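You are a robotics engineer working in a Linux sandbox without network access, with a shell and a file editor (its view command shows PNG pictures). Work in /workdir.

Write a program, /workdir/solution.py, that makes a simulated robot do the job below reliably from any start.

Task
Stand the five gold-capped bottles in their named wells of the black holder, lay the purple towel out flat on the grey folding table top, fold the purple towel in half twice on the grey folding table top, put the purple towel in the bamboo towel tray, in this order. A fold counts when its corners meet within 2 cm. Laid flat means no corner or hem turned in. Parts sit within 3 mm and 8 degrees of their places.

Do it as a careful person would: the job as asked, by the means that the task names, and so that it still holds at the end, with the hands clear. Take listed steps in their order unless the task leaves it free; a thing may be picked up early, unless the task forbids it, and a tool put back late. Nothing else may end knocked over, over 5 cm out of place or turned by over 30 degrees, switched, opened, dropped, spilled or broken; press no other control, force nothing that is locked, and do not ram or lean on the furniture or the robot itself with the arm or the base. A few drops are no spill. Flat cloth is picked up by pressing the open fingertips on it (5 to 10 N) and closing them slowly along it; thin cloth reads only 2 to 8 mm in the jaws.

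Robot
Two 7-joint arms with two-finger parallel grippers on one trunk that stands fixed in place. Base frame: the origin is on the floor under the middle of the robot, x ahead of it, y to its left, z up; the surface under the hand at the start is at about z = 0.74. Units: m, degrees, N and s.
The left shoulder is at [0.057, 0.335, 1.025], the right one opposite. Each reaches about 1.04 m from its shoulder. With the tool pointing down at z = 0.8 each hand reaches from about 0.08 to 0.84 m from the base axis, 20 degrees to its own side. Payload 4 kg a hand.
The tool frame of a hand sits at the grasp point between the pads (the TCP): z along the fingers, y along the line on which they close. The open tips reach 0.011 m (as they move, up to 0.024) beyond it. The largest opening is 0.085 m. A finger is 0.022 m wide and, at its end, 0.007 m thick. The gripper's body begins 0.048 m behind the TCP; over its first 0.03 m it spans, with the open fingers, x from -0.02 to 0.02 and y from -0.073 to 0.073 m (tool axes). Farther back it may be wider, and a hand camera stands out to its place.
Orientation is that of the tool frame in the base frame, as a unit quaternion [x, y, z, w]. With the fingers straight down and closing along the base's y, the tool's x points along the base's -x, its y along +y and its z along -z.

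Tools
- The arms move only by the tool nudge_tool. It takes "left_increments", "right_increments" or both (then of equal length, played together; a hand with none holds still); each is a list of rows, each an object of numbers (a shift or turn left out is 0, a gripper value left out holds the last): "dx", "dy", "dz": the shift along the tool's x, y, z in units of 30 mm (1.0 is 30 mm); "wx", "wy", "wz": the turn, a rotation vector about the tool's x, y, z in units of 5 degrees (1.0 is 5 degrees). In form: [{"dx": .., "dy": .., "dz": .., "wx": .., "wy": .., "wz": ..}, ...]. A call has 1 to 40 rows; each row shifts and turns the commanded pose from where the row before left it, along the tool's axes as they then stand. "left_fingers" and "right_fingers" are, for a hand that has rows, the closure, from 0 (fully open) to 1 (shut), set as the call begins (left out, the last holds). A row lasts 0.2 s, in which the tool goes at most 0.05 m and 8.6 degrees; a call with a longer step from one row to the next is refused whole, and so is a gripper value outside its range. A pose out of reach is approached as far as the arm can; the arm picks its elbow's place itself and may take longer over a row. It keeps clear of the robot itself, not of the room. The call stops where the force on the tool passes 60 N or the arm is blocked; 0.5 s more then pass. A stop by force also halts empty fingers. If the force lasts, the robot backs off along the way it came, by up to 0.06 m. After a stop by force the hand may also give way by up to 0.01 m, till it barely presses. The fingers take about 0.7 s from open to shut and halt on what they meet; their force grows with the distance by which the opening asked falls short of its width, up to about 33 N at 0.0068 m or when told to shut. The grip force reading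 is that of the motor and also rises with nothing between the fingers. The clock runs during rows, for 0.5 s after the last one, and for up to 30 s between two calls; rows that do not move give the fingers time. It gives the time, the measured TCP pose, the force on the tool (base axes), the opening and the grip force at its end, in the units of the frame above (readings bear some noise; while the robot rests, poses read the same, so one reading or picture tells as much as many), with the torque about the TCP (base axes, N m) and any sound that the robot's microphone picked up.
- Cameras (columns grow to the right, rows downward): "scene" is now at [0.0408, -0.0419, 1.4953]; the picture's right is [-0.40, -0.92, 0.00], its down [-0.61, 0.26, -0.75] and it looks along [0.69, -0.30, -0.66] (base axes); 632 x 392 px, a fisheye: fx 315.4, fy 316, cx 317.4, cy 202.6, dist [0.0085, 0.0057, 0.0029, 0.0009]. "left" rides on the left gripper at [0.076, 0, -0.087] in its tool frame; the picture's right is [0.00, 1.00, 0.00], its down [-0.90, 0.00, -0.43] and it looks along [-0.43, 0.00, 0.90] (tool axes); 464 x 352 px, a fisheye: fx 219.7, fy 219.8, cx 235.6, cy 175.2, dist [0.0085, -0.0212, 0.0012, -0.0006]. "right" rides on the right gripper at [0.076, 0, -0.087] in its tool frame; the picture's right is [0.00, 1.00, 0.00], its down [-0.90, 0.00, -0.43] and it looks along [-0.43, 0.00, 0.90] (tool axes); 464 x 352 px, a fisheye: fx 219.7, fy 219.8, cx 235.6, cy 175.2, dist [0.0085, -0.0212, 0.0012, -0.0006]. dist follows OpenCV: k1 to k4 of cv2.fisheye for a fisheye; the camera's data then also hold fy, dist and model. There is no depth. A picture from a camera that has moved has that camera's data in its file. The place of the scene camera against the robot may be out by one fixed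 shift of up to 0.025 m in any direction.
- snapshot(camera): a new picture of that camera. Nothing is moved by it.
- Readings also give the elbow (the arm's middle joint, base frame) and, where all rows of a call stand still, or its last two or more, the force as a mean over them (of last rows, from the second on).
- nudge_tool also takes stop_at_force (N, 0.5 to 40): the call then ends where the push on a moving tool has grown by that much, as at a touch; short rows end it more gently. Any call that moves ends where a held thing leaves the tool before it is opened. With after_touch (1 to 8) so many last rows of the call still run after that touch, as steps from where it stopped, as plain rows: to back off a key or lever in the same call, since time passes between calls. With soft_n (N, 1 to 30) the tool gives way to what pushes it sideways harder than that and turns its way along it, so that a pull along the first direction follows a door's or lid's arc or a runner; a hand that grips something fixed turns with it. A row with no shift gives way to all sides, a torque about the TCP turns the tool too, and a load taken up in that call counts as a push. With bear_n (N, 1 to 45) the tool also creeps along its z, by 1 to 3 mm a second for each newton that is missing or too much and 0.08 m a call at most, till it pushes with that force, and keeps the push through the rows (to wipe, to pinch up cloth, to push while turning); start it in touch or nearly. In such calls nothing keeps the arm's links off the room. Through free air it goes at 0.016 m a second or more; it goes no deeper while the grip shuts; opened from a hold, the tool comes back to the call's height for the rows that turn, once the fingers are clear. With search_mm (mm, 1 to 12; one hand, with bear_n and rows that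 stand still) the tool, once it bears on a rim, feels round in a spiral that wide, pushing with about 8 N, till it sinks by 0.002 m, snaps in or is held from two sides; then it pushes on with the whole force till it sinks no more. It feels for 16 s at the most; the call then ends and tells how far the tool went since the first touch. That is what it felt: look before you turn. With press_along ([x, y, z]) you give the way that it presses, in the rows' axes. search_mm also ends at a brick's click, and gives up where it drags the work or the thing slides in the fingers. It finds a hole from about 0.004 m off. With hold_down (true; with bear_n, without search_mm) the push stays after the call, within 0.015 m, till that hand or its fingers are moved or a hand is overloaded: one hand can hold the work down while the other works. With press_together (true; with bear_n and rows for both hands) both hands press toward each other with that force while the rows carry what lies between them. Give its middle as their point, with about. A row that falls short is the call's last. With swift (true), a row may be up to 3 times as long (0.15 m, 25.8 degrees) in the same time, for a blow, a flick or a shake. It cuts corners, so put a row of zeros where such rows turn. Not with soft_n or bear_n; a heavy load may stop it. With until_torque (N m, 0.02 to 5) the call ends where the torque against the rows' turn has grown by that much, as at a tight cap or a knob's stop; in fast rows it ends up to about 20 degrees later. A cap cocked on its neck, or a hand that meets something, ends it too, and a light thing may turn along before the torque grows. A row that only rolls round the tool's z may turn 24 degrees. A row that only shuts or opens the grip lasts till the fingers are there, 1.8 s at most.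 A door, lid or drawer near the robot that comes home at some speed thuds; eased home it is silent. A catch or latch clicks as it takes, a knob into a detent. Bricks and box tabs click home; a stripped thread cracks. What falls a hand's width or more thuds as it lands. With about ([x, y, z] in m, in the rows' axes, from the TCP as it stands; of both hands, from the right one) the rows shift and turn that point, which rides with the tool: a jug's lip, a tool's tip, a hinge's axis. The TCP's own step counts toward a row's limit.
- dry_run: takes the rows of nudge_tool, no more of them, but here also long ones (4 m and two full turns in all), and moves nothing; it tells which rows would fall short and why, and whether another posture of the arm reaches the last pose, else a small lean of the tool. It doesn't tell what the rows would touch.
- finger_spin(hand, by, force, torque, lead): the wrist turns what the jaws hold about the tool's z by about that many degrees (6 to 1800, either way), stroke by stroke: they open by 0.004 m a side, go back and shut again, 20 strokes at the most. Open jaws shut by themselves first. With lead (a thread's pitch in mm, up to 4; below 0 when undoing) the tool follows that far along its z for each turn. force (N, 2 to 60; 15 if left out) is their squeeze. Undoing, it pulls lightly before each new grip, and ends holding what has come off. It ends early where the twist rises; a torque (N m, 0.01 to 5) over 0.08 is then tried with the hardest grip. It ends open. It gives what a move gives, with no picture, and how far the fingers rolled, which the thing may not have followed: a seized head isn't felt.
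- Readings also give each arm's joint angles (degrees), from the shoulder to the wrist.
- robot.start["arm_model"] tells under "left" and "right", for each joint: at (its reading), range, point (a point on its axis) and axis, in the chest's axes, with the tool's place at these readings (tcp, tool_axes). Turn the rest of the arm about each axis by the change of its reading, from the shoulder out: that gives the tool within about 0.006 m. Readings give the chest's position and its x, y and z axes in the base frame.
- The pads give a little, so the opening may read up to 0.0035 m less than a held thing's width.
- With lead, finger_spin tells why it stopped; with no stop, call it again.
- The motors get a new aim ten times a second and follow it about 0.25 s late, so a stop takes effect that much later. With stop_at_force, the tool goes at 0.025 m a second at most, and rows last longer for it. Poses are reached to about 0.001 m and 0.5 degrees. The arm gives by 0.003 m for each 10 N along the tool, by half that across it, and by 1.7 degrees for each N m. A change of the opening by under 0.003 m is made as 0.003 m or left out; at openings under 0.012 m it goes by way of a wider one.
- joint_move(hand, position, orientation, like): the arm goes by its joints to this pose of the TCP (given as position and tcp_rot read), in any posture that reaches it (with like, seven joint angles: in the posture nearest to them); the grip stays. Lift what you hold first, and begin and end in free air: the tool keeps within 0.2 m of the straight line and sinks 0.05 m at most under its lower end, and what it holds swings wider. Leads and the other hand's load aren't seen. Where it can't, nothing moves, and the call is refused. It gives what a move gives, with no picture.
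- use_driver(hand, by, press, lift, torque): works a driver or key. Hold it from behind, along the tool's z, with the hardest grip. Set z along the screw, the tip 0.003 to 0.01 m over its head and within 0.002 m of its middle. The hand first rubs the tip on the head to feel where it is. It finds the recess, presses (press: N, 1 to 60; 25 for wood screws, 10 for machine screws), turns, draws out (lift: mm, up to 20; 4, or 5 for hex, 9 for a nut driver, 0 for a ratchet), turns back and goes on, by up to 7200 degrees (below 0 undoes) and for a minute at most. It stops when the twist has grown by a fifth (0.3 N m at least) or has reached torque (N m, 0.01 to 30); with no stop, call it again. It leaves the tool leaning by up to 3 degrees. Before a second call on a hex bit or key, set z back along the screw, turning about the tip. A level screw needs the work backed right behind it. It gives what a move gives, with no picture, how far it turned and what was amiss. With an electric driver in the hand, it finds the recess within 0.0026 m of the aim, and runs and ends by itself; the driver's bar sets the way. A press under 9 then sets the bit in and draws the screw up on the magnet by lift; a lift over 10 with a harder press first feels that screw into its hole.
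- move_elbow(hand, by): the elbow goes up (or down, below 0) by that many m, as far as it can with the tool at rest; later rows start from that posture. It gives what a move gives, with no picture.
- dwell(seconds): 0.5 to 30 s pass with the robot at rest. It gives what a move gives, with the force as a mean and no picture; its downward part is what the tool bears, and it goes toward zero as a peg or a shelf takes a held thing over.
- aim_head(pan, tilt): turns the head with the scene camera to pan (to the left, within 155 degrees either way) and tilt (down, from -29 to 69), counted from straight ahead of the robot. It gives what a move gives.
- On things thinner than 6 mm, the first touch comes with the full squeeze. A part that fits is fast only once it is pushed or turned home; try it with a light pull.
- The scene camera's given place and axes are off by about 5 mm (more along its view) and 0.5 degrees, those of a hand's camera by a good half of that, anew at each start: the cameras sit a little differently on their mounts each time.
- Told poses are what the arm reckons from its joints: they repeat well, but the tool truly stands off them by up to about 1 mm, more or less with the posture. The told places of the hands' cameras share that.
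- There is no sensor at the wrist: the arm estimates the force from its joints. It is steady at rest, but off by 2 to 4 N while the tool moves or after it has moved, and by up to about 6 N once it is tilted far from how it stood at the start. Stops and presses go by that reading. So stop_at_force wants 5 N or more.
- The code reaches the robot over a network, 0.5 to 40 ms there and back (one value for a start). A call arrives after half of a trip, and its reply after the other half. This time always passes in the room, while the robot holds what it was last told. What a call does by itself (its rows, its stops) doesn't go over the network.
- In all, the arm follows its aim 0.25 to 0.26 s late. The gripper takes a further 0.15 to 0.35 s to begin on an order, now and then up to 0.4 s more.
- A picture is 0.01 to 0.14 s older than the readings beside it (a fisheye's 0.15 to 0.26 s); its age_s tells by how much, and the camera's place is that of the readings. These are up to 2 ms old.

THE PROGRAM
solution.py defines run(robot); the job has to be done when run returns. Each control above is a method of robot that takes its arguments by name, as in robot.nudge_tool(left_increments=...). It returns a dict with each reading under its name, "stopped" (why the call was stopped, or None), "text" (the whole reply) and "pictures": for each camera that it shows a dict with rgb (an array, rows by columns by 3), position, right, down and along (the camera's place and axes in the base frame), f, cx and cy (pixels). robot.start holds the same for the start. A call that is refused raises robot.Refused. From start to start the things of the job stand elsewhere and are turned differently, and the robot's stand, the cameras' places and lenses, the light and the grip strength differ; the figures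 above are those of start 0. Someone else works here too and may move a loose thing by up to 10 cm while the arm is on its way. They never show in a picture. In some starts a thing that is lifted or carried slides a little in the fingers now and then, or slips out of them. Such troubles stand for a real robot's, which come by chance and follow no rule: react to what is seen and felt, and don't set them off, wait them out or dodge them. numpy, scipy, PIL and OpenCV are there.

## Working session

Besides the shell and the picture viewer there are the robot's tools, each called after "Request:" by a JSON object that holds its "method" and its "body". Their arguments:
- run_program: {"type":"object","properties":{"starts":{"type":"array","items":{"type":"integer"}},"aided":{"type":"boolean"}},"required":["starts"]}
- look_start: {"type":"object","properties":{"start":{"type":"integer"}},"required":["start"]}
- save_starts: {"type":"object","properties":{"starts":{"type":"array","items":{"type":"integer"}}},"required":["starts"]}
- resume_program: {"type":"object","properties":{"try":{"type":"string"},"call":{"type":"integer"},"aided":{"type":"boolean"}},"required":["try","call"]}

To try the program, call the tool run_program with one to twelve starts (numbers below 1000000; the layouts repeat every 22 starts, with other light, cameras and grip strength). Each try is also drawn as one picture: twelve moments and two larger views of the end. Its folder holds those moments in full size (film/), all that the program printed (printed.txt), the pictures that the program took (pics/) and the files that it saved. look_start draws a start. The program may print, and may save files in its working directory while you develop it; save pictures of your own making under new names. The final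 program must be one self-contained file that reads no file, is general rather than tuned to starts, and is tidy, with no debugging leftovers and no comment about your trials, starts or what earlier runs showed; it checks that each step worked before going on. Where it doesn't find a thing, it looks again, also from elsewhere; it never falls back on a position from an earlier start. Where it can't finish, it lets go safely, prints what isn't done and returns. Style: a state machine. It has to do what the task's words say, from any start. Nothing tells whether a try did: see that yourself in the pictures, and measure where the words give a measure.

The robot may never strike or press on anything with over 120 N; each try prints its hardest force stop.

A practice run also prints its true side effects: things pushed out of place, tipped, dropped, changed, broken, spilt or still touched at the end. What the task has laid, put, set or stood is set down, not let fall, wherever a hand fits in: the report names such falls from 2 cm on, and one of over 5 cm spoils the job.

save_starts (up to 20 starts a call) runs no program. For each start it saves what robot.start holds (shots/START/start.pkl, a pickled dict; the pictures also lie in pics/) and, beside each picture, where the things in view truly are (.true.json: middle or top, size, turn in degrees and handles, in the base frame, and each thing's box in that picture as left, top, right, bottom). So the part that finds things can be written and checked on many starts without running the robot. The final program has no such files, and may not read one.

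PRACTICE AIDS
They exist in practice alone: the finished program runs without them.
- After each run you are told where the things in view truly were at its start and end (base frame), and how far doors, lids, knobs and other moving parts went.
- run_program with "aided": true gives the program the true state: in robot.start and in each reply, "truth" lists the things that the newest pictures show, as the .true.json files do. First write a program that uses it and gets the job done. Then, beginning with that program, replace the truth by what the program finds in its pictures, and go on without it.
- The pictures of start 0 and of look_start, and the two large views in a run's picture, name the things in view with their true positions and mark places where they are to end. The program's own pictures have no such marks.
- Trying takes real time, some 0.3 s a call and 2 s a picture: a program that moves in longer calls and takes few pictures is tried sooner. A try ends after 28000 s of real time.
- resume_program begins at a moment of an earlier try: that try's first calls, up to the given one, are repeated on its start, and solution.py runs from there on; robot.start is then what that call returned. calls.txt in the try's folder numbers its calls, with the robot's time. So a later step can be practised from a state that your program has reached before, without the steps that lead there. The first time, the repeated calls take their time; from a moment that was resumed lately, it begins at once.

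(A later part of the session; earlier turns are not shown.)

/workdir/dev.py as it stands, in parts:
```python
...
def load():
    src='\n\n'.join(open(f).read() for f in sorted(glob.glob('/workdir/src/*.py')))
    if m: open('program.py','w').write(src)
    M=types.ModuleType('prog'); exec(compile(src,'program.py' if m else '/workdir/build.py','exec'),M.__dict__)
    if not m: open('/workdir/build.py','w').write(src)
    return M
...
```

Request:
{"method": "run_program", "body": {"starts": [110,111,112,113,114,115,116,117,118,119,120,131], "aided": true}}

```text
start 110: the program ran to its end; ended at 76 s after 53 calls; force stops 0; side effects: none; picture: runs/023_start110/film.png
truly, at the start (base frame, m): green cuticle gel bottle middle [0.389, 0.255, 0.777], turned 135.0 degrees; blue primer bottle middle [0.462, 0.245, 0.777], turned -123.0 degrees; pink base coat bottle middle [0.586, 0.257, 0.777], turned -14.0 degrees; red color coat bottle middle [0.543, 0.318, 0.777], turned -161.0 degrees; white top coat bottle middle [0.536, 0.249, 0.777], turned 65.0 degrees; purple towel middle [0.775, -0.05, 0.759], its own corners [[0.893, 0.004, 0.744], [0.793, -0.062, 0.743], [0.802, -0.173, 0.743], [0.641, -0.014, 0.743]], 31% lying open; grey folding table top top [0.62, -0.27, 0.74], turned -90.0 degrees; towel tray top [0.48, 0.07, 0.745], turned -90.0 degrees; bamboo towel tray middle [0.48, 0.07, 0.751], turned -90.0 degrees; black bottle holder middle [0.67, 0.202, 0.751], turned -90.0 degrees
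truly, at the end (base frame, m): green cuticle gel bottle middle [0.389, 0.255, 0.777], turned 135.0 degrees; blue primer bottle middle [0.462, 0.245, 0.777], turned -123.0 degrees; pink base coat bottle middle [0.671, 0.203, 0.784], turned 0.0 degrees; red color coat bottle middle [0.543, 0.318, 0.777], turned -161.0 degrees; white top coat bottle middle [0.67, 0.11, 0.784], turned 91.0 degrees; purple towel middle [0.775, -0.05, 0.759], its own corners [[0.893, 0.004, 0.744], [0.793, -0.062, 0.743], [0.802, -0.173, 0.743], [0.641, -0.014, 0.743]], 31% lying open; grey folding table top top [0.62, -0.27, 0.74], turned -90.0 degrees; towel tray top [0.48, 0.07, 0.745], turned -90.0 degrees; bamboo towel tray middle [0.48, 0.07, 0.751], turned -90.0 degrees; folded yellow t-shirt middle [0.48, -0.744, 0.771], turned -89.0 degrees; black bottle holder middle [0.67, 0.202, 0.751], turned -90.0 degrees; folded yellow t-shirt middle [0.49, -0.74, 0.75], turned -91.0 degrees

start 111: the program ran to its end; ended at 65 s after 44 calls; force stops 0; side effects: none; picture: runs/023_start111/film.png
truly, at the start (base frame, m): green cuticle gel bottle middle [0.287, 0.285, 0.777], turned -86.0 degrees; blue primer bottle middle [0.49, 0.338, 0.777], turned -85.0 degrees; pink base coat bottle middle [0.445, 0.285, 0.777], turned -168.0 degrees; red color coat bottle middle [0.286, 0.363, 0.777], turned -22.0 degrees; white top coat bottle middle [0.358, 0.314, 0.777], turned -100.0 degrees; purple towel middle [0.679, -0.047, 0.761], its own corners [[0.786, 0.02, 0.748], [0.692, -0.059, 0.742], [0.728, -0.168, 0.748], [0.552, -0.027, 0.743]], 28% lying open; grey folding table top top [0.52, -0.22, 0.74], turned -90.0 degrees; towel tray top [0.38, 0.12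, 0.745], turned -90.0 degrees; bamboo towel tray middle [0.38, 0.12, 0.751], turned -90.0 degrees; black bottle holder middle [0.57, 0.252, 0.751], turned -90.0 degrees
truly, at the end (base frame, m): green cuticle gel bottle middle [0.287, 0.285, 0.777], turned -86.0 degrees; blue primer bottle middle [0.571, 0.298, 0.784], turned -90.0 degrees; pink base coat bottle middle [0.445, 0.285, 0.777], turned -168.0 degrees; red color coat bottle middle [0.286, 0.363, 0.777], turned -22.0 degrees; white top coat bottle middle [0.358, 0.314, 0.777], turned -100.0 degrees; purple towel middle [0.679, -0.047, 0.761], its own corners [[0.786, 0.02, 0.748], [0.692, -0.059, 0.742], [0.728, -0.168, 0.748], [0.552, -0.027, 0.743]], 28% lying open; grey folding table top top [0.52, -0.22, 0.74], turned -90.0 degrees; towel tray top [0.38, 0.12, 0.745], turned -90.0 degrees; bamboo towel tray middle [0.38, 0.12, 0.751], turned -90.0 degrees; folded yellow t-shirt middle [0.38, -0.695, 0.771], turned -89.0 degrees; folded yellow t-shirt middle [0.39, -0.691, 0.75], turned -91.0 degrees; black bottle holder middle [0.57, 0.252, 0.751], turned -90.0 degrees; small yellow t-shirt middle [0.642, -0.662, 0.77], its own corners (two of the hem, then the upper outer ends) [[0.607, -0.678, 0.748], [0.634, -0.68, 0.741], [0.699, -0.748, 0.741], [0.613, -0.562, 0.741]], the middle of its top edge [0.684, -0.637, 0.741], 21% lying open

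start 112: the program ran to its end; ended at 81 s after 53 calls; force stops 0; side effects: none; picture: runs/023_start112/film.png
truly, at the start (base frame, m): green cuticle gel bottle middle [0.444, 0.417, 0.777], turned 50.0 degrees; blue primer bottle middle [0.428, 0.356, 0.777], turned 104.0 degrees; pink base coat bottle middle [0.358, 0.328, 0.777], turned -95.0 degrees; red color coat bottle middle [0.375, 0.406, 0.777], turned -25.0 degrees; white top coat bottle middle [0.307, 0.425, 0.777], turned 13.0 degrees; purple towel middle [0.7, -0.017, 0.759], its own corners [[0.806, 0.06, 0.746], [0.721, -0.025, 0.742], [0.761, -0.131, 0.748], [0.558, -0.014, 0.743]], 31% lying open; grey folding table top top [0.57, -0.17, 0.74], turned -90.0 degrees; towel tray top [0.43, 0.17, 0.745], turned -90.0 degrees; black bottle holder middle [0.62, 0.302, 0.751], turned -90.0 degrees; bamboo towel tray middle [0.43, 0.17, 0.751], turned -90.0 degrees
truly, at the end (base frame, m): green cuticle gel bottle middle [0.619, 0.393, 0.784], turned 90.0 degrees; blue primer bottle middle [0.428, 0.356, 0.777], turned 104.0 degrees; pink base coat bottle middle [0.621, 0.302, 0.784], turned -90.0 degrees; red color coat bottle middle [0.375, 0.406, 0.777], turned -25.0 degrees; white top coat bottle middle [0.307, 0.425, 0.777], turned 13.0 degrees; purple towel middle [0.7, -0.017, 0.759], its own corners [[0.806, 0.06, 0.746], [0.721, -0.025, 0.742], [0.761, -0.131, 0.748], [0.558, -0.014, 0.743]], 31% lying open; grey folding table top top [0.57, -0.17, 0.74], turned -90.0 degrees; towel tray top [0.43, 0.17, 0.745], turned -90.0 degrees; black bottle holder middle [0.62, 0.302, 0.751], turned -90.0 degrees; folded yellow t-shirt middle [0.43, -0.645, 0.771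], turned -89.0 degrees; folded yellow t-shirt middle [0.44, -0.641, 0.75], turned -91.0 degrees; bamboo towel tray middle [0.43, 0.17, 0.751], turned -90.0 degrees; small yellow t-shirt middle [0.692, -0.612, 0.77], its own corners (two of the hem, then the upper outer ends) [[0.657, -0.628, 0.748], [0.684, -0.63, 0.741], [0.749, -0.698, 0.741], [0.663, -0.512, 0.741]], the middle of its top edge [0.734, -0.587, 0.741], 21% lying open

start 113: the program ran to its end; ended at 77 s after 53 calls; force stops 0; side effects: none; picture: runs/023_start113/film.png
truly, at the start (base frame, m): green cuticle gel bottle middle [0.373, 0.314, 0.777], turned 148.0 degrees; blue primer bottle middle [0.365, 0.381, 0.777], turned 65.0 degrees; pink base coat bottle middle [0.278, 0.293, 0.777], turned 41.0 degrees; red color coat bottle middle [0.449, 0.365, 0.777], turned -127.0 degrees; white top coat bottle middle [0.44, 0.301, 0.777], turned 90.0 degrees; purple towel middle [0.679, -0.016, 0.759], its own corners [[0.794, 0.041, 0.746], [0.696, -0.035, 0.742], [0.686, -0.174, 0.743], [0.546, -0.016, 0.743]], 34% lying open; grey folding table top top [0.52, -0.22, 0.74], turned -90.0 degrees; towel tray top [0.38, 0.12, 0.745], turned -90.0 degrees; black bottle holder middle [0.57, 0.252, 0.751], turned -90.0 degrees; bamboo towel tray middle [0.38, 0.12, 0.751], turned -90.0 degrees
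truly, at the end (base frame, m): green cuticle gel bottle middle [0.373, 0.314, 0.777], turned 148.0 degrees; blue primer bottle middle [0.571, 0.298, 0.784], turned 90.0 degrees; pink base coat bottle middle [0.278, 0.293, 0.777], turned 41.0 degrees; red color coat bottle middle [0.449, 0.365, 0.777], turned -127.0 degrees; white top coat bottle middle [0.569, 0.16, 0.784], turned 90.0 degrees; purple towel middle [0.679, -0.016, 0.759], its own corners [[0.794, 0.041, 0.746], [0.696, -0.035, 0.742], [0.686, -0.174, 0.743], [0.546, -0.016, 0.743]], 34% lying open; grey folding table top top [0.52, -0.22, 0.74], turned -90.0 degrees; towel tray top [0.38, 0.12, 0.745], turned -90.0 degrees; bamboo towel tray middle [0.38, 0.12, 0.751], turned -90.0 degrees; black bottle holder middle [0.57, 0.252, 0.751], turned -90.0 degrees; folded yellow t-shirt middle [0.38, -0.695, 0.771], turned -89.0 degrees; folded yellow t-shirt middle [0.39, -0.691, 0.75], turned -91.0 degrees; small yellow t-shirt middle [0.642, -0.662, 0.77], its own corners (two of the hem, then the upper outer ends) [[0.607, -0.678, 0.748], [0.634, -0.68, 0.741], [0.699, -0.748, 0.741], [0.613, -0.562, 0.741]], the middle of its top edge [0.684, -0.637, 0.741], 21% lying open

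start 114: the program ran to its end; ended at 79 s after 53 calls; force stops 0; side effects: none; picture: runs/023_start114/film.png
truly, at the start (base frame, m): green cuticle gel bottle middle [0.469, 0.18, 0.777], turned 165.0 degrees; blue primer bottle middle [0.385, 0.222, 0.777], turned -1.0 degrees; pink base coat bottle middle [0.506, 0.267, 0.777], turned -178.0 degrees; red color coat bottle middle [0.566, 0.267, 0.777], turned 49.0 degrees; white top coat bottle middle [0.551, 0.196, 0.777], turned -145.0 degrees; purple towel middle [0.76, -0.096, 0.76], its own corners [[0.876, -0.038, 0.745], [0.775, -0.109, 0.743], [0.799, -0.172, 0.766], [0.63, -0.083, 0.743]], 29% lying open; grey folding table top top [0.62, -0.32, 0.74], turned -90.0 degrees; towel tray top [0.48, 0.02, 0.745], turned -90.0 degrees; black bottle holder middle [0.67, 0.152, 0.751], turned -90.0 degrees; bamboo towel tray middle [0.48, 0.02, 0.751], turned -90.0 degrees
truly, at the end (base frame, m): green cuticle gel bottle middle [0.671, 0.244, 0.784], turned -180.0 degrees; blue primer bottle middle [0.385, 0.222, 0.777], turned -1.0 degrees; pink base coat bottle middle [0.506, 0.267, 0.777], turned -178.0 degrees; red color coat bottle middle [0.67, 0.107, 0.784], turned 90.0 degrees; white top coat bottle middle [0.551, 0.196, 0.777], turned -145.0 degrees; purple towel middle [0.76, -0.096, 0.76], its own corners [[0.876, -0.038, 0.745], [0.775, -0.109, 0.743], [0.799, -0.172, 0.766], [0.63, -0.083, 0.743]], 29% lying open; grey folding table top top [0.62, -0.32, 0.74], turned -90.0 degrees; towel tray top [0.48, 0.02, 0.745], turned -90.0 degrees; black bottle holder middle [0.67, 0.152, 0.751], turned -90.0 degrees; folded yellow t-shirt middle [0.48, -0.794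, 0.771], turned -89.0 degrees; bamboo towel tray middle [0.48, 0.02, 0.751], turned -90.0 degrees; folded yellow t-shirt middle [0.49, -0.79, 0.75], turned -91.0 degrees

start 115: the program ran to its end; ended at 80 s after 53 calls; force stops 0; side effects: none; picture: runs/023_start115/film.png
truly, at the start (base frame, m): green cuticle gel bottle middle [0.568, 0.24, 0.777], turned -3.0 degrees; blue primer bottle middle [0.368, 0.312, 0.777], turned 101.0 degrees; pink base coat bottle middle [0.429, 0.233, 0.777], turned 151.0 degrees; red color coat bottle middle [0.593, 0.312, 0.777], turned 19.0 degrees; white top coat bottle middle [0.523, 0.295, 0.777], turned 119.0 degrees; purple towel middle [0.787, -0.025, 0.76], its own corners [[0.904, 0.036, 0.746], [0.803, -0.032, 0.743], [0.774, -0.187, 0.743], [0.662, -0.024, 0.743]], 34% lying open; grey folding table top top [0.62, -0.27, 0.74], turned -90.0 degrees; towel tray top [0.48, 0.07, 0.745], turned -90.0 degrees; bamboo towel tray middle [0.48, 0.07, 0.751], turned -90.0 degrees; black bottle holder middle [0.67, 0.202, 0.751], turned -90.0 degrees
truly, at the end (base frame, m): green cuticle gel bottle middle [0.568, 0.24, 0.777], turned -3.0 degrees; blue primer bottle middle [0.368, 0.312, 0.777], turned 101.0 degrees; pink base coat bottle middle [0.67, 0.203, 0.784], turned 180.0 degrees; red color coat bottle middle [0.593, 0.312, 0.777], turned 19.0 degrees; white top coat bottle middle [0.67, 0.111, 0.784], turned -180.0 degrees; purple towel middle [0.787, -0.025, 0.76], its own corners [[0.904, 0.036, 0.746], [0.803, -0.032, 0.743], [0.774, -0.187, 0.743], [0.662, -0.024, 0.743]], 34% lying open; grey folding table top top [0.62, -0.27, 0.74], turned -90.0 degrees; towel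 tray top [0.48, 0.07, 0.745], turned -90.0 degrees; black bottle holder middle [0.67, 0.202, 0.751], turned -90.0 degrees; bamboo towel tray middle [0.48, 0.07, 0.751], turned -90.0 degrees; folded yellow t-shirt middle [0.48, -0.745, 0.771], turned -89.0 degrees; folded yellow t-shirt middle [0.49, -0.741, 0.75], turned -91.0 degrees

start 116: the program ran to its end; ended at 75 s after 48 calls; force stops 0; side effects: none; picture: runs/023_start116/film.png
truly, at the start (base frame, m): green cuticle gel bottle middle [0.501, 0.392, 0.777], turned 85.0 degrees; blue primer bottle middle [0.442, 0.353, 0.777], turned 115.0 degrees; pink base coat bottle middle [0.452, 0.428, 0.777], turned -172.0 degrees; red color coat bottle middle [0.55, 0.334, 0.777], turned -152.0 degrees; white top coat bottle middle [0.377, 0.363, 0.777], turned -134.0 degrees; purple towel middle [0.776, 0.05, 0.76], its own corners [[0.86, 0.148, 0.748], [0.791, 0.048, 0.742], [0.867, -0.005, 0.764], [0.642, 0.022, 0.743]], 29% lying open; grey folding table top top [0.62, -0.17, 0.74], turned -90.0 degrees; towel tray top [0.48, 0.17, 0.745], turned -90.0 degrees; bamboo towel tray middle [0.48, 0.17, 0.751], turned -90.0 degrees; black bottle holder middle [0.67, 0.302, 0.751], turned -90.0 degrees
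truly, at the end (base frame, m): green cuticle gel bottle middle [0.501, 0.392, 0.777], turned 85.0 degrees; blue primer bottle middle [0.571, 0.335, 0.754], turned 41.0 degrees; pink base coat bottle middle [0.452, 0.428, 0.777], turned -172.0 degrees; red color coat bottle middle [0.67, 0.256, 0.784], turned -90.0 degrees; white top coat bottle middle [0.377, 0.363, 0.777], turned -134.0 degrees; purple towel middle [0.776, 0.05, 0.76], its own corners [[0.86, 0.148, 0.748], [0.791, 0.048, 0.742], [0.867, -0.005, 0.764], [0.642, 0.022, 0.743]], 29% lying open; grey folding table top top [0.62, -0.17, 0.74], turned -90.0 degrees; towel tray top [0.48, 0.17, 0.745], turned -90.0 degrees; black bottle holder middle [0.67, 0.302, 0.751], turned -90.0 degrees; bamboo towel tray middle [0.48, 0.17, 0.751], turned -90.0 degrees; folded yellow t-shirt middle [0.48, -0.644, 0.771], turned -89.0 degrees; folded yellow t-shirt middle [0.49, -0.64, 0.75], turned -91.0 degrees

start 117: the program ran to its end; ended at 69 s after 44 calls; force stops 0; side effects: none; picture: runs/023_start117/film.png
truly, at the start (base frame, m): green cuticle gel bottle middle [0.34, 0.437, 0.777], turned -8.0 degrees; blue primer bottle middle [0.496, 0.423, 0.777], turned -120.0 degrees; pink base coat bottle middle [0.31, 0.36, 0.777], turned -166.0 degrees; red color coat bottle middle [0.526, 0.337, 0.777], turned -158.0 degrees; white top coat bottle middle [0.471, 0.328, 0.777], turned -67.0 degrees; purple towel middle [0.719, 0.051, 0.759], its own corners [[0.846, 0.089, 0.745], [0.731, 0.037, 0.743], [0.691, -0.108, 0.743], [0.583, 0.096, 0.743]], 36% lying open; grey folding table top top [0.57, -0.17, 0.74], turned -90.0 degrees; towel tray top [0.43, 0.17, 0.745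], turned -90.0 degrees; black bottle holder middle [0.62, 0.302, 0.751], turned -90.0 degrees; bamboo towel tray middle [0.43, 0.17, 0.751], turned -90.0 degrees
truly, at the end (base frame, m): green cuticle gel bottle middle [0.621, 0.395, 0.784], turned 0.0 degrees; blue primer bottle middle [0.496, 0.423, 0.777], turned -120.0 degrees; pink base coat bottle middle [0.31, 0.36, 0.777], turned -166.0 degrees; red color coat bottle middle [0.526, 0.337, 0.777], turned -158.0 degrees; white top coat bottle middle [0.471, 0.328, 0.777], turned -67.0 degrees; purple towel middle [0.719, 0.051, 0.759], its own corners [[0.846, 0.089, 0.745], [0.731, 0.037, 0.743], [0.691, -0.108, 0.743], [0.583, 0.096, 0.743]], 36% lying open; grey folding table top top [0.57, -0.17, 0.74], turned -90.0 degrees; towel tray top [0.43, 0.17, 0.745], turned -90.0 degrees; black bottle holder middle [0.62, 0.302, 0.751], turned -90.0 degrees; folded yellow t-shirt middle [0.43, -0.645, 0.771], turned -89.0 degrees; folded yellow t-shirt middle [0.44, -0.641, 0.75], turned -91.0 degrees; bamboo towel tray middle [0.43, 0.17, 0.751], turned -90.0 degrees; small yellow t-shirt middle [0.692, -0.612, 0.77], its own corners (two of the hem, then the upper outer ends) [[0.657, -0.628, 0.748], [0.684, -0.63, 0.741], [0.749, -0.698, 0.741], [0.663, -0.512, 0.741]], the middle of its top edge [0.734, -0.587, 0.741], 21% lying open

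start 118: the program ran to its end; ended at 67 s after 44 calls; force stops 0; side effects: none; picture: runs/023_start118/film.png
truly, at the start (base frame, m): green cuticle gel bottle middle [0.461, 0.298, 0.777], turned -49.0 degrees; blue primer bottle middle [0.373, 0.231, 0.777], turned -39.0 degrees; pink base coat bottle middle [0.546, 0.307, 0.777], turned -18.0 degrees; red color coat bottle middle [0.452, 0.234, 0.777], turned -117.0 degrees; white top coat bottle middle [0.319, 0.306, 0.777], turned -133.0 degrees; purple towel middle [0.707, -0.044, 0.759], its own corners [[0.806, 0.033, 0.744], [0.726, -0.051, 0.743], [0.777, -0.14, 0.743], [0.556, -0.037, 0.743]], 32% lying open; grey folding table top top [0.57, -0.27, 0.74], turned -90.0 degrees; towel tray top [0.43, 0.07, 0.745], turned -90.0 degrees; black bottle holder middle [0.62, 0.202, 0.751], turned -90.0 degrees; bamboo towel tray middle [0.43, 0.07, 0.751], turned -90.0 degrees
truly, at the end (base frame, m): green cuticle gel bottle middle [0.461, 0.298, 0.777], turned -49.0 degrees; blue primer bottle middle [0.62, 0.249, 0.784], turned 0.0 degrees; pink base coat bottle middle [0.546, 0.307, 0.777], turned -18.0 degrees; red color coat bottle middle [0.452, 0.234, 0.777], turned -117.0 degrees; white top coat bottle middle [0.319, 0.306, 0.777], turned -133.0 degrees; purple towel middle [0.707, -0.044, 0.759], its own corners [[0.806, 0.033, 0.744], [0.726, -0.051, 0.743], [0.777, -0.14, 0.743], [0.556, -0.037, 0.743]], 32% lying open; grey folding table top top [0.57, -0.27, 0.74], turned -90.0 degrees; towel tray top [0.43, 0.07, 0.745], turned -90.0 degrees; black bottle holder middle [0.62, 0.202, 0.751], turned -90.0 degrees; bamboo towel tray middle [0.43, 0.07, 0.751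], turned -90.0 degrees; folded yellow t-shirt middle [0.43, -0.745, 0.771], turned -89.0 degrees; folded yellow t-shirt middle [0.44, -0.74, 0.75], turned -91.0 degrees; small yellow t-shirt middle [0.692, -0.712, 0.77], its own corners (two of the hem, then the upper outer ends) [[0.657, -0.728, 0.748], [0.685, -0.73, 0.741], [0.749, -0.797, 0.741], [0.664, -0.612, 0.741]], the middle of its top edge [0.734, -0.686, 0.741], 21% lying open

start 119: the program ran to its end; ended at 77 s after 53 calls; force stops 0; side effects: none; picture: runs/023_start119/film.png
truly, at the start (base frame, m): green cuticle gel bottle middle [0.487, 0.239, 0.777], turned 66.0 degrees; blue primer bottle middle [0.479, 0.302, 0.777], turned 85.0 degrees; pink base coat bottle middle [0.386, 0.297, 0.777], turned -47.0 degrees; red color coat bottle middle [0.541, 0.289, 0.777], turned -133.0 degrees; white top coat bottle middle [0.358, 0.225, 0.777], turned -99.0 degrees; purple towel middle [0.731, -0.122, 0.76], its own corners [[0.845, -0.049, 0.748], [0.745, -0.13, 0.743], [0.764, -0.271, 0.743], [0.598, -0.126, 0.743]], 33% lying open; grey folding table top top [0.57, -0.27, 0.74], turned -90.0 degrees; towel tray top [0.43, 0.07, 0.745], turned -90.0 degrees; bamboo towel tray middle [0.43, 0.07, 0.751], turned -90.0 degrees; black bottle holder middle [0.62, 0.202, 0.751], turned -90.0 degrees
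truly, at the end (base frame, m): green cuticle gel bottle middle [0.619, 0.294, 0.784], turned 89.0 degrees; blue primer bottle middle [0.479, 0.302, 0.777], turned 85.0 degrees; pink base coat bottle middle [0.386, 0.297, 0.777], turned -47.0 degrees; red color coat bottle middle [0.619, 0.157, 0.784], turned -90.0 degrees; white top coat bottle middle [0.358, 0.225, 0.777], turned -99.0 degrees; purple towel middle [0.731, -0.122, 0.76], its own corners [[0.845, -0.049, 0.748], [0.745, -0.13, 0.743], [0.764, -0.271, 0.743], [0.598, -0.126, 0.743]], 33% lying open; grey folding table top top [0.57, -0.27, 0.74], turned -90.0 degrees; towel tray top [0.43, 0.07, 0.745], turned -90.0 degrees; black bottle holder middle [0.62, 0.203, 0.751], turned -90.0 degrees; folded yellow t-shirt middle [0.43, -0.745, 0.771], turned -89.0 degrees; folded yellow t-shirt middle [0.44, -0.74, 0.75], turned -91.0 degrees; bamboo towel tray middle [0.43, 0.07, 0.751], turned -90.0 degrees; small yellow t-shirt middle [0.692, -0.712, 0.77], its own corners (two of the hem, then the upper outer ends) [[0.657, -0.728, 0.748], [0.685, -0.73, 0.741], [0.749, -0.797, 0.741], [0.664, -0.612, 0.741]], the middle of its top edge [0.734, -0.686, 0.741], 21% lying open

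start 120: the program ran to its end; ended at 74 s after 48 calls; force stops 0; side effects: none; picture: runs/023_start120/film.png
truly, at the start (base frame, m): green cuticle gel bottle middle [0.452, 0.462, 0.777], turned -80.0 degrees; blue primer bottle middle [0.6, 0.388, 0.777], turned 97.0 degrees; pink base coat bottle middle [0.431, 0.394, 0.777], turned 40.0 degrees; red color coat bottle middle [0.541, 0.384, 0.777], turned -150.0 degrees; white top coat bottle middle [0.53, 0.485, 0.777], turned 99.0 degrees; purple towel middle [0.774, 0.091, 0.762], its own corners [[0.856, 0.187, 0.746], [0.789, 0.083, 0.742], [0.86, 0.018, 0.765], [0.632, 0.085, 0.743]], 29% lying open; grey folding table top top [0.62, -0.12, 0.74], turned -90.0 degrees; towel tray top [0.48, 0.22, 0.745], turned -90.0 degrees; bamboo towel tray middle [0.48, 0.22, 0.751], turned -90.0 degrees; black bottle holder middle [0.67, 0.352, 0.751], turned -90.0 degrees
truly, at the end (base frame, m): green cuticle gel bottle middle [0.452, 0.462, 0.777], turned -80.0 degrees; blue primer bottle middle [0.604, 0.388, 0.777], turned 84.0 degrees; pink base coat bottle middle [0.67, 0.353, 0.784], turned 90.0 degrees; red color coat bottle middle [0.539, 0.383, 0.777], turned -148.0 degrees; white top coat bottle middle [0.548, 0.423, 0.754], turned -54.0 degrees; purple towel middle [0.774, 0.091, 0.762], its own corners [[0.856, 0.187, 0.746], [0.789, 0.083, 0.742], [0.86, 0.018, 0.765], [0.632, 0.085, 0.743]], 29% lying open; grey folding table top top [0.62, -0.12, 0.74], turned -90.0 degrees; towel tray top [0.48, 0.22, 0.745], turned -90.0 degrees; black bottle holder middle [0.67, 0.352, 0.751], turned -90.0 degrees; bamboo towel tray middle [0.48, 0.22, 0.751], turned -90.0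 degrees; folded yellow t-shirt middle [0.48, -0.594, 0.771], turned -89.0 degrees; folded yellow t-shirt middle [0.49, -0.59, 0.75], turned -91.0 degrees

start 131: the program ran to its end; ended at 81 s after 53 calls; force stops 0; side effects: none; picture: runs/023_start131/film.png
truly, at the start (base frame, m): green cuticle gel bottle middle [0.364, 0.113, 0.777], turned 176.0 degrees; blue primer bottle middle [0.269, 0.123, 0.777], turned 159.0 degrees; pink base coat bottle middle [0.475, 0.141, 0.777], turned 0.0 degrees; red color coat bottle middle [0.438, 0.08, 0.777], turned 81.0 degrees; white top coat bottle middle [0.31, 0.18, 0.777], turned 18.0 degrees; purple towel middle [0.669, -0.219, 0.762], its own corners [[0.775, -0.146, 0.748], [0.682, -0.232, 0.743], [0.718, -0.319, 0.743], [0.538, -0.184, 0.743]], 29% lying open; grey folding table top top [0.52, -0.42, 0.74], turned -90.0 degrees; towel tray top [0.38, -0.08, 0.745], turned -90.0 degrees; black bottle holder middle [0.57, 0.052, 0.751], turned -90.0 degrees; bamboo towel tray middle [0.38, -0.08, 0.751], turned -90.0 degrees
truly, at the end (base frame, m): green cuticle gel bottle middle [0.364, 0.113, 0.777], turned 176.0 degrees; blue primer bottle middle [0.569, 0.1, 0.784], turned -180.0 degrees; pink base coat bottle middle [0.475, 0.141, 0.777], turned 0.0 degrees; red color coat bottle middle [0.57, 0.007, 0.784], turned 90.0 degrees; white top coat bottle middle [0.31, 0.18, 0.777], turned 18.0 degrees; purple towel middle [0.669, -0.219, 0.762], its own corners [[0.775, -0.146, 0.748], [0.682, -0.232, 0.743], [0.718, -0.319, 0.743], [0.538, -0.184, 0.743]], 29% lying open; grey folding table top top [0.52, -0.42, 0.74], turned -90.0 degrees; towel tray top [0.38,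 -0.08, 0.745], turned -90.0 degrees; bamboo towel tray middle [0.38, -0.08, 0.751], turned -90.0 degrees; black bottle holder middle [0.57, 0.053, 0.751], turned -90.0 degrees; folded yellow t-shirt middle [0.38, -0.895, 0.771], turned -89.0 degrees; folded yellow t-shirt middle [0.39, -0.89, 0.75], turned -91.0 degrees; small yellow t-shirt middle [0.642, -0.862, 0.77], its own corners (two of the hem, then the upper outer ends) [[0.607, -0.878, 0.748], [0.635, -0.88, 0.741], [0.699, -0.947, 0.741], [0.614, -0.762, 0.741]], the middle of its top edge [0.684, -0.836, 0.741], 21% lying open
```

```bash
cd /workdir && for s in 116 120; do echo == $s; grep -v view runs/023_start$s/log.txt | cut -c1-330; tail -25 runs/023_start$s/calls.txt | cut -c1-150; done; grep -h " in left" runs/023_*/log.txt | cut -c1-110; grep -l MOVED runs/023_*/log.txt
```

```text
== 116
[1 t=4 real=5]  left [0.3607, 0.64, 1.0193] F [0.9, 2.8, 2.4] w 0.0851 q [-80, 27, -52, 88, 22, 76, 81]
[1 t=4 real=5]  right [0.3582, -0.6406, 1.0192] F [0.7, 2.6, 1.2] w 0.0851 q [-41, 18, 7, 90, -2, 72, 103]
[13 t=28 real=41] heap left [0.7176, 0.0597, 1.04] F [0.9, 1.9, -0.6] w 0.0851 q [10, 53, -46, 35, 38, 84, -5]
[15 t=32 real=47] bottles left [0.4908, 0.438, 0.9705] F [-1.2, 3.5, 1.4] w 0.0851 q [-61, 48, -78, 88, 36, 79, 72]
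[25 t=45 real=66] grip left [0.5508, 0.3332, 0.7919] F [-0.7, 1.9, 2.0] w 0.0279 q [-36, 65, -69, 95, 65, 69, 102]
red [0.0, 0.0] {'name': 'red color coat bottle', 'centre': [0.671, 0.255, 0.857], 'size': [0.028, 0.028, 0.074], 'yaw': -90.0, 'tilt': 0, 'foot_top_z': [0.82, 0.894]}
[29] STOP stopped in row 3 (left hand): the force on the tool changed by as much as was asked; the commanded pose now lies on the row's line, as far along as the tool got []
[29 t=50 real=76] in left [0.6707, 0.2561, 0.8132] F [-1.2, 2.0, 1.4] w 0.0279 q [-15, 66, -57, 64, 53, 75, 54]
{'name': 'red color coat bottle', 'centre': [0.671, 0.256, 0.796], 'size': [0.028, 0.028, 0.074], 'yaw': -90.0, 'tilt': 0, 'foot_top_z': [0.759, 0.833]} [0.67, 0.2564]
{'name': 'red color coat bottle', 'centre': [0.67, 0.256, 0.784], 'size': [0.028, 0.028, 0.074], 'yaw': -90.0, 'tilt': 0, 'foot_top_z': [0.747, 0.821]} {'name': 'black bottle holder', 'centre': [0.67, 0.302, 0.751], 'size': [0.232, 0.068, 0.022], 'yaw': -90.0, 'tilt': 0, 'foot_top_z': [0.74, 0.762]}
[42 t=66 real=99] grip left [0.4419, 0.3519, 0.7926] F [0.3, 1.0, 1.8] w 0.0279 q [-46, 60, -73, 116, 68, 63, 95]
[43] STOP stopped in row 7 (left hand): the held thing left the tool; the commanded pose is now the measured one []
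setback stopped in row 7 (left hand): the held thing left the tool; the commanded pose is now the measured one {'name': 'blue primer bottle', 'centre': [0.571, 0.334, 0.755], 'size': [0.028, 0.028, 0.074], 'yaw': 37.0, 'tilt': 90, 'foot_top_z': [0.74, 0.769]}
24 42.9 s nudge_tool
25 44.8 s nudge_tool
26 47.9 s nudge_tool
27 48.0 s snapshot
28 49.1 s nudge_tool
29 50.3 s nudge_tool
30 51.6 s nudge_tool
31 52.8 s nudge_tool
32 52.8 s snapshot
33 55.6 s nudge_tool
34 55.6 s snapshot
35 58.1 s nudge_tool
36 58.2 s snapshot
37 60.9 s nudge_tool
38 61.0 s snapshot
39 63.3 s nudge_tool
40 63.3 s snapshot
41 64.7 s nudge_tool
42 66.5 s nudge_tool
43 68.3 s nudge_tool
44 69.8 s nudge_tool
45 72.4 s nudge_tool
46 72.4 s snapshot
47 74.9 s nudge_tool
48 75.0 s snapshot
== 120
[1 t=7 real=6]  left [0.3596, 0.6399, 1.0207] F [-0.7, 0.5, 0.2] w 0.0851 q [-39, 18, 9, 90, -3, 72, 104]
[1 t=7 real=6]  right [0.3595, -0.6404, 1.0192] F [0.8, -0.1, 2.1] w 0.0851 q [-16, 21, 42, 91, -15, 74, 116]
[13 t=30 real=40] heap left [0.7187, 0.1097, 1.0404] F [-1.5, -0.7, -0.1] w 0.0851 q [16, 48, -6, 36, 2, 83, 11]
[15 t=34 real=45] bottles left [0.4898, 0.4886, 0.9707] F [0.6, -0.9, -0.2] w 0.0851 q [-41, 29, -22, 86, 1, 71, 111]
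[21 t=42 real=58] grip left [0.5296, 0.4846, 0.7922] F [-1.4, 0.2, 0.7] w 0.028 q [-26, 43, -13, 95, 14, 43, 88]
[22] STOP stopped in row 4 (left hand): the held thing left the tool; the commanded pose is now the measured one []
setback stopped in row 4 (left hand): the held thing left the tool; the commanded pose is now the measured one {'name': 'white top coat bottle', 'centre': [0.547, 0.423, 0.756], 'size': [0.028, 0.028, 0.074], 'yaw': 49.0, 'tilt': 90, 'foot_top_z': [0.741, 0.771]}
[33 t=57 real=82] grip left [0.4308, 0.3933, 0.7919] F [-0.5, 1.9, 0.6] w 0.028 q [-29, 36, -27, 118, 30, 32, 120]
pink [0.0, 0.0] {'name': 'pink base coat bottle', 'centre': [0.67, 0.353, 0.86], 'size': [0.028, 0.028, 0.074], 'yaw': 90.0, 'tilt': 0, 'foot_top_z': [0.823, 0.897]}
[37] STOP stopped in row 8 (left hand): the force on the tool changed by as much as was asked; the commanded pose now lies on the row's line, as far along as the tool got []
[37 t=63 real=93] in left [0.6701, 0.3519, 0.7993] F [-0.1, 0.5, 1.0] w 0.028 q [-10, 56, -18, 66, 17, 60, 82]
{'name': 'pink base coat bottle', 'centre': [0.67, 0.353, 0.784], 'size': [0.028, 0.028, 0.074], 'yaw': 90.0, 'tilt': 0, 'foot_top_z': [0.747, 0.821]} [0.67, 0.352]
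{'name': 'pink base coat bottle', 'centre': [0.67, 0.353, 0.784], 'size': [0.028, 0.028, 0.074], 'yaw': 90.0, 'tilt': 0, 'foot_top_z': [0.747, 0.821]} {'name': 'black bottle holder', 'centre': [0.67, 0.352, 0.751], 'size': [0.232, 0.068, 0.022], 'yaw': -90.0, 'tilt': 0, 'foot_top_z': [0.74, 0.762]}
24 46.7 s nudge_tool
25 46.7 s snapshot
26 49.2 s nudge_tool
27 49.2 s snapshot
28 51.4 s nudge_tool
29 51.4 s snapshot
30 53.9 s nudge_tool
31 53.9 s snapshot
32 55.2 s nudge_tool
33 56.9 s nudge_tool
34 59.8 s nudge_tool
35 59.8 s snapshot
36 60.9 s nudge_tool
37 62.9 s nudge_tool
38 64.0 s nudge_tool
39 65.2 s nudge_tool
40 65.2 s snapshot
41 66.9 s nudge_tool
42 66.9 s snapshot
43 69.2 s nudge_tool
44 69.2 s snapshot
45 71.5 s nudge_tool
46 71.5 s snapshot
47 73.8 s nudge_tool
48 73.8 s snapshot
[25 t=45 real=72] in left [0.6712, 0.1099, 0.8114] F [-0.7, -0.7, 0.5] w 0.028 q [11, 61, -23, 53, 21, 70, 60]
[42 t=65 real=110] in left [0.6708, 0.2039, 0.799] F [-0.6, 0.0, 0.4] w 0.028 q [2, 58, -23, 62, 22, 63, 66]
[37 t=57 real=89] in left [0.5703, 0.2983, 0.8116] F [-0.5, -0.9, 1.2] w 0.0282 q [-19, 49, -39, 90, 36, 54, 5
[33 t=58 real=85] in left [0.621, 0.3019, 0.7991] F [0.4, -0.5, 0.9] w 0.028 q [-12, 52, -28, 79, 27, 56, 67]
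[50 t=78 real=121] in left [0.6196, 0.3934, 0.8008] F [-0.1, -1.3, 1.8] w 0.028 q [-22, 52, -29, 79, 27, 56, 7
[25 t=44 real=70] in left [0.5708, 0.1614, 0.8124] F [0.1, -1.2, -0.7] w 0.0281 q [5, 48, -23, 84, 22, 53, 55]
[46 t=70 real=112] in left [0.5705, 0.2984, 0.7981] F [-0.4, 0.4, -1.3] w 0.0281 q [-11, 46, -25, 91, 25, 48, 
[29 t=53 real=78] in left [0.6705, 0.1071, 0.7993] F [-2.2, -2.8, 0.9] w 0.0281 q [8, 63, -31, 54, 30, 70, 55]
[50 t=76 real=117] in left [0.6718, 0.2436, 0.8127] F [-1.2, -0.5, 2.1] w 0.0281 q [-6, 59, -33, 63, 31, 66, 6
[25 t=47 real=70] in left [0.6728, 0.1104, 0.8122] F [-1.7, 0.7, -1.1] w 0.0279 q [13, 60, -17, 52, 16, 69, 62
[42 t=68 real=104] in left [0.6703, 0.2033, 0.7977] F [-0.5, -1.6, 1.0] w 0.0279 q [3, 58, -19, 63, 18, 62, 68
[29 t=50 real=76] in left [0.6707, 0.2561, 0.8132] F [-1.2, 2.0, 1.4] w 0.0279 q [-15, 66, -57, 64, 53, 75, 54
[41 t=67 real=102] in left [0.6206, 0.393, 0.8022] F [-0.2, -0.4, 1.7] w 0.028 q [-20, 51, -24, 78, 23, 55, 80
[37 t=60 real=87] in left [0.622, 0.2469, 0.8116] F [-1.7, -1.7, -1.2] w 0.0281 q [-9, 53, -33, 77, 31, 59, 60
[29 t=50 real=80] in left [0.6192, 0.157, 0.7982] F [0.7, -3.4, 2.5] w 0.0279 q [3, 55, -28, 73, 27, 58, 56]
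[50 t=75 real=123] in left [0.6225, 0.2955, 0.8127] F [0.1, -1.2, 1.7] w 0.0279 q [-12, 52, -29, 78, 26, 58, 6
[37 t=63 real=93] in left [0.6701, 0.3519, 0.7993] F [-0.1, 0.5, 1.0] w 0.028 q [-10, 56, -18, 66, 17, 60, 82]
[29 t=52 real=77] in left [0.5741, 0.0067, 0.8136] F [-1.0, -2.6, 0.0] w 0.0279 q [16, 58, -37, 66, 34, 65, 37
[46 t=73 real=111] in left [0.5696, 0.0986, 0.7994] F [-1.0, -3.5, 1.3] w 0.0279 q [5, 54, -37, 79, 35, 58, 41
```

```bash
cd /workdir && for s in 110 111 112 113 114 115 117 118 119 131; do grep -A1 -B3 " in left" runs/023_start$s/log.txt | grep -v -e STOP -e "^--" | python -c "
import sys,re
for l in sys.stdin:
    if ' grip ' in l: continue
    if ' in left' in l: print(' in',re.findall(r'\[0\.[^\]]*\]',l)[0],end='')
    elif l[0]=='{': print(' ->',re.findall(r'centre.: (\[[^\]]*\])',l)[0],re.findall(r'tilt.: ([^,]*)',l)[0],l.split('}')[-1].strip())
    else: print($s,l.split('{')[0],re.findall(r'centre.: (\[[^\]]*\])',l)[0],re.findall(r'tilt.: ([^,]*)',l)[0],end='')
"; done
```

```text
110 white [0.002, 0.0]  [0.672, 0.11, 0.86] 0 in [0.6712, 0.1099, 0.8114] -> [0.671, 0.11, 0.796] 0 [0.672, 0.1108]
110 pink [0.0, 0.002]  [0.67, 0.203, 0.86] 0 in [0.6708, 0.2039, 0.799] -> [0.671, 0.203, 0.784] 0 [0.67, 0.204]
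111 blue [0.0, 0.003]  [0.571, 0.302, 0.86] 0 in [0.5703, 0.2983, 0.8116] -> [0.571, 0.299, 0.796] 0 [0.57, 0.3006]
112 pink [0.0, 0.0]  [0.62, 0.302, 0.859] 0 in [0.621, 0.3019, 0.7991] -> [0.62, 0.302, 0.784] 0 [0.62, 0.302]
112 green [0.0, 0.0]  [0.619, 0.394, 0.858] 1 in [0.6196, 0.3934, 0.8008] -> [0.619, 0.394, 0.784] 1 [0.62, 0.3932]
113 white [0.0, 0.001]  [0.57, 0.162, 0.86] 0 in [0.5708, 0.1614, 0.8124] -> [0.57, 0.162, 0.797] 0 [0.57, 0.1618]
113 blue [0.001, 0.0]  [0.571, 0.297, 0.86] 0 in [0.5705, 0.2984, 0.7981] -> [0.57, 0.298, 0.784] 0 [0.571, 0.2976]
114 red [0.0, 0.002]  [0.671, 0.108, 0.859] 0 in [0.6705, 0.1071, 0.7993] -> [0.67, 0.107, 0.784] 0 [0.67, 0.1084]
114 green [0.002, 0.0]  [0.673, 0.243, 0.86] 0 in [0.6718, 0.2436, 0.8127] -> [0.672, 0.243, 0.797] 0 [0.672, 0.2432]
115 white [0.003, 0.0]  [0.673, 0.11, 0.861] 0 in [0.6728, 0.1104, 0.8122] -> [0.672, 0.111, 0.797] 0 [0.673, 0.1108]
115 pink [0.0, 0.003]  [0.669, 0.204, 0.861] 0 in [0.6703, 0.2033, 0.7977] -> [0.67, 0.203, 0.784] 0 [0.67, 0.205]
117 green [0.0, 0.001]  [0.621, 0.396, 0.857] 1 in [0.6206, 0.393, 0.8022] -> [0.62, 0.395, 0.784] 1 [0.62, 0.3942]
118 blue [0.002, 0.0]  [0.623, 0.248, 0.86] 0 in [0.622, 0.2469, 0.8116] -> [0.622, 0.248, 0.797] 0 [0.622, 0.2476]
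119 red [0.0, 0.003]  [0.62, 0.159, 0.86] 0 in [0.6192, 0.157, 0.7982] -> [0.619, 0.157, 0.784] 0 [0.62, 0.1594]
119 green [0.003, 0.0]  [0.623, 0.295, 0.86] 0 in [0.6225, 0.2955, 0.8127] -> [0.622, 0.295, 0.798] 0 [0.623, 0.2942]
131 red [0.003, 0.0]  [0.574, 0.007, 0.86] 0 in [0.5741, 0.0067, 0.8136] -> [0.574, 0.007, 0.799] 0 [0.573, 0.0064]
131 blue [0.0, 0.003]  [0.57, 0.101, 0.859] 0 in [0.5696, 0.0986, 0.7994] -> [0.57, 0.099, 0.784] 1 [0.57, 0.1006]
```

```bash
cd /workdir
cat > tools/pk.py <<'E'
import sys,cv2,pickle,numpy as np
out,sc,cols=sys.argv[1],float(sys.argv[2]),int(sys.argv[3]); ims=[]
for f in sys.argv[4:]:
    im=pickle.load(open(f,'rb'))['pic']['rgb'][...,::-1].copy(); im=cv2.resize(im,None,fx=sc,fy=sc,interpolation=cv2.INTER_CUBIC if sc>1 else cv2.INTER_AREA)
    cv2.putText(im,f.split('start')[-1][:-4],(3,14),0,0.5,(0,255,255),1); ims.append(im)
H=max(i.shape[0] for i in ims);W=max(i.shape[1] for i in ims)
ims=[np.pad(i,((0,H-i.shape[0]),(0,W-i.shape[1]),(0,0))) for i in ims]
while len(ims)%cols: ims.append(ims[0]*0)
cv2.imwrite(out,np.vstack([np.hstack(ims[k:k+cols]) for k in range(0,len(ims),cols)]),[cv2.IMWRITE_JPEG_QUALITY,90])
E
python tools/pk.py v/a.jpg 0.75 3 runs/023_*/*survey*.pkl; python tools/pk.py v/b.jpg 1 3 runs/023_start11[0-4]/*bottles*.pkl runs/023_start131/*bottles*.pkl  runs/023_start116/p04[68]*.pkl runs/023_start120/p025*.pkl
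```

```text
(no output)
```

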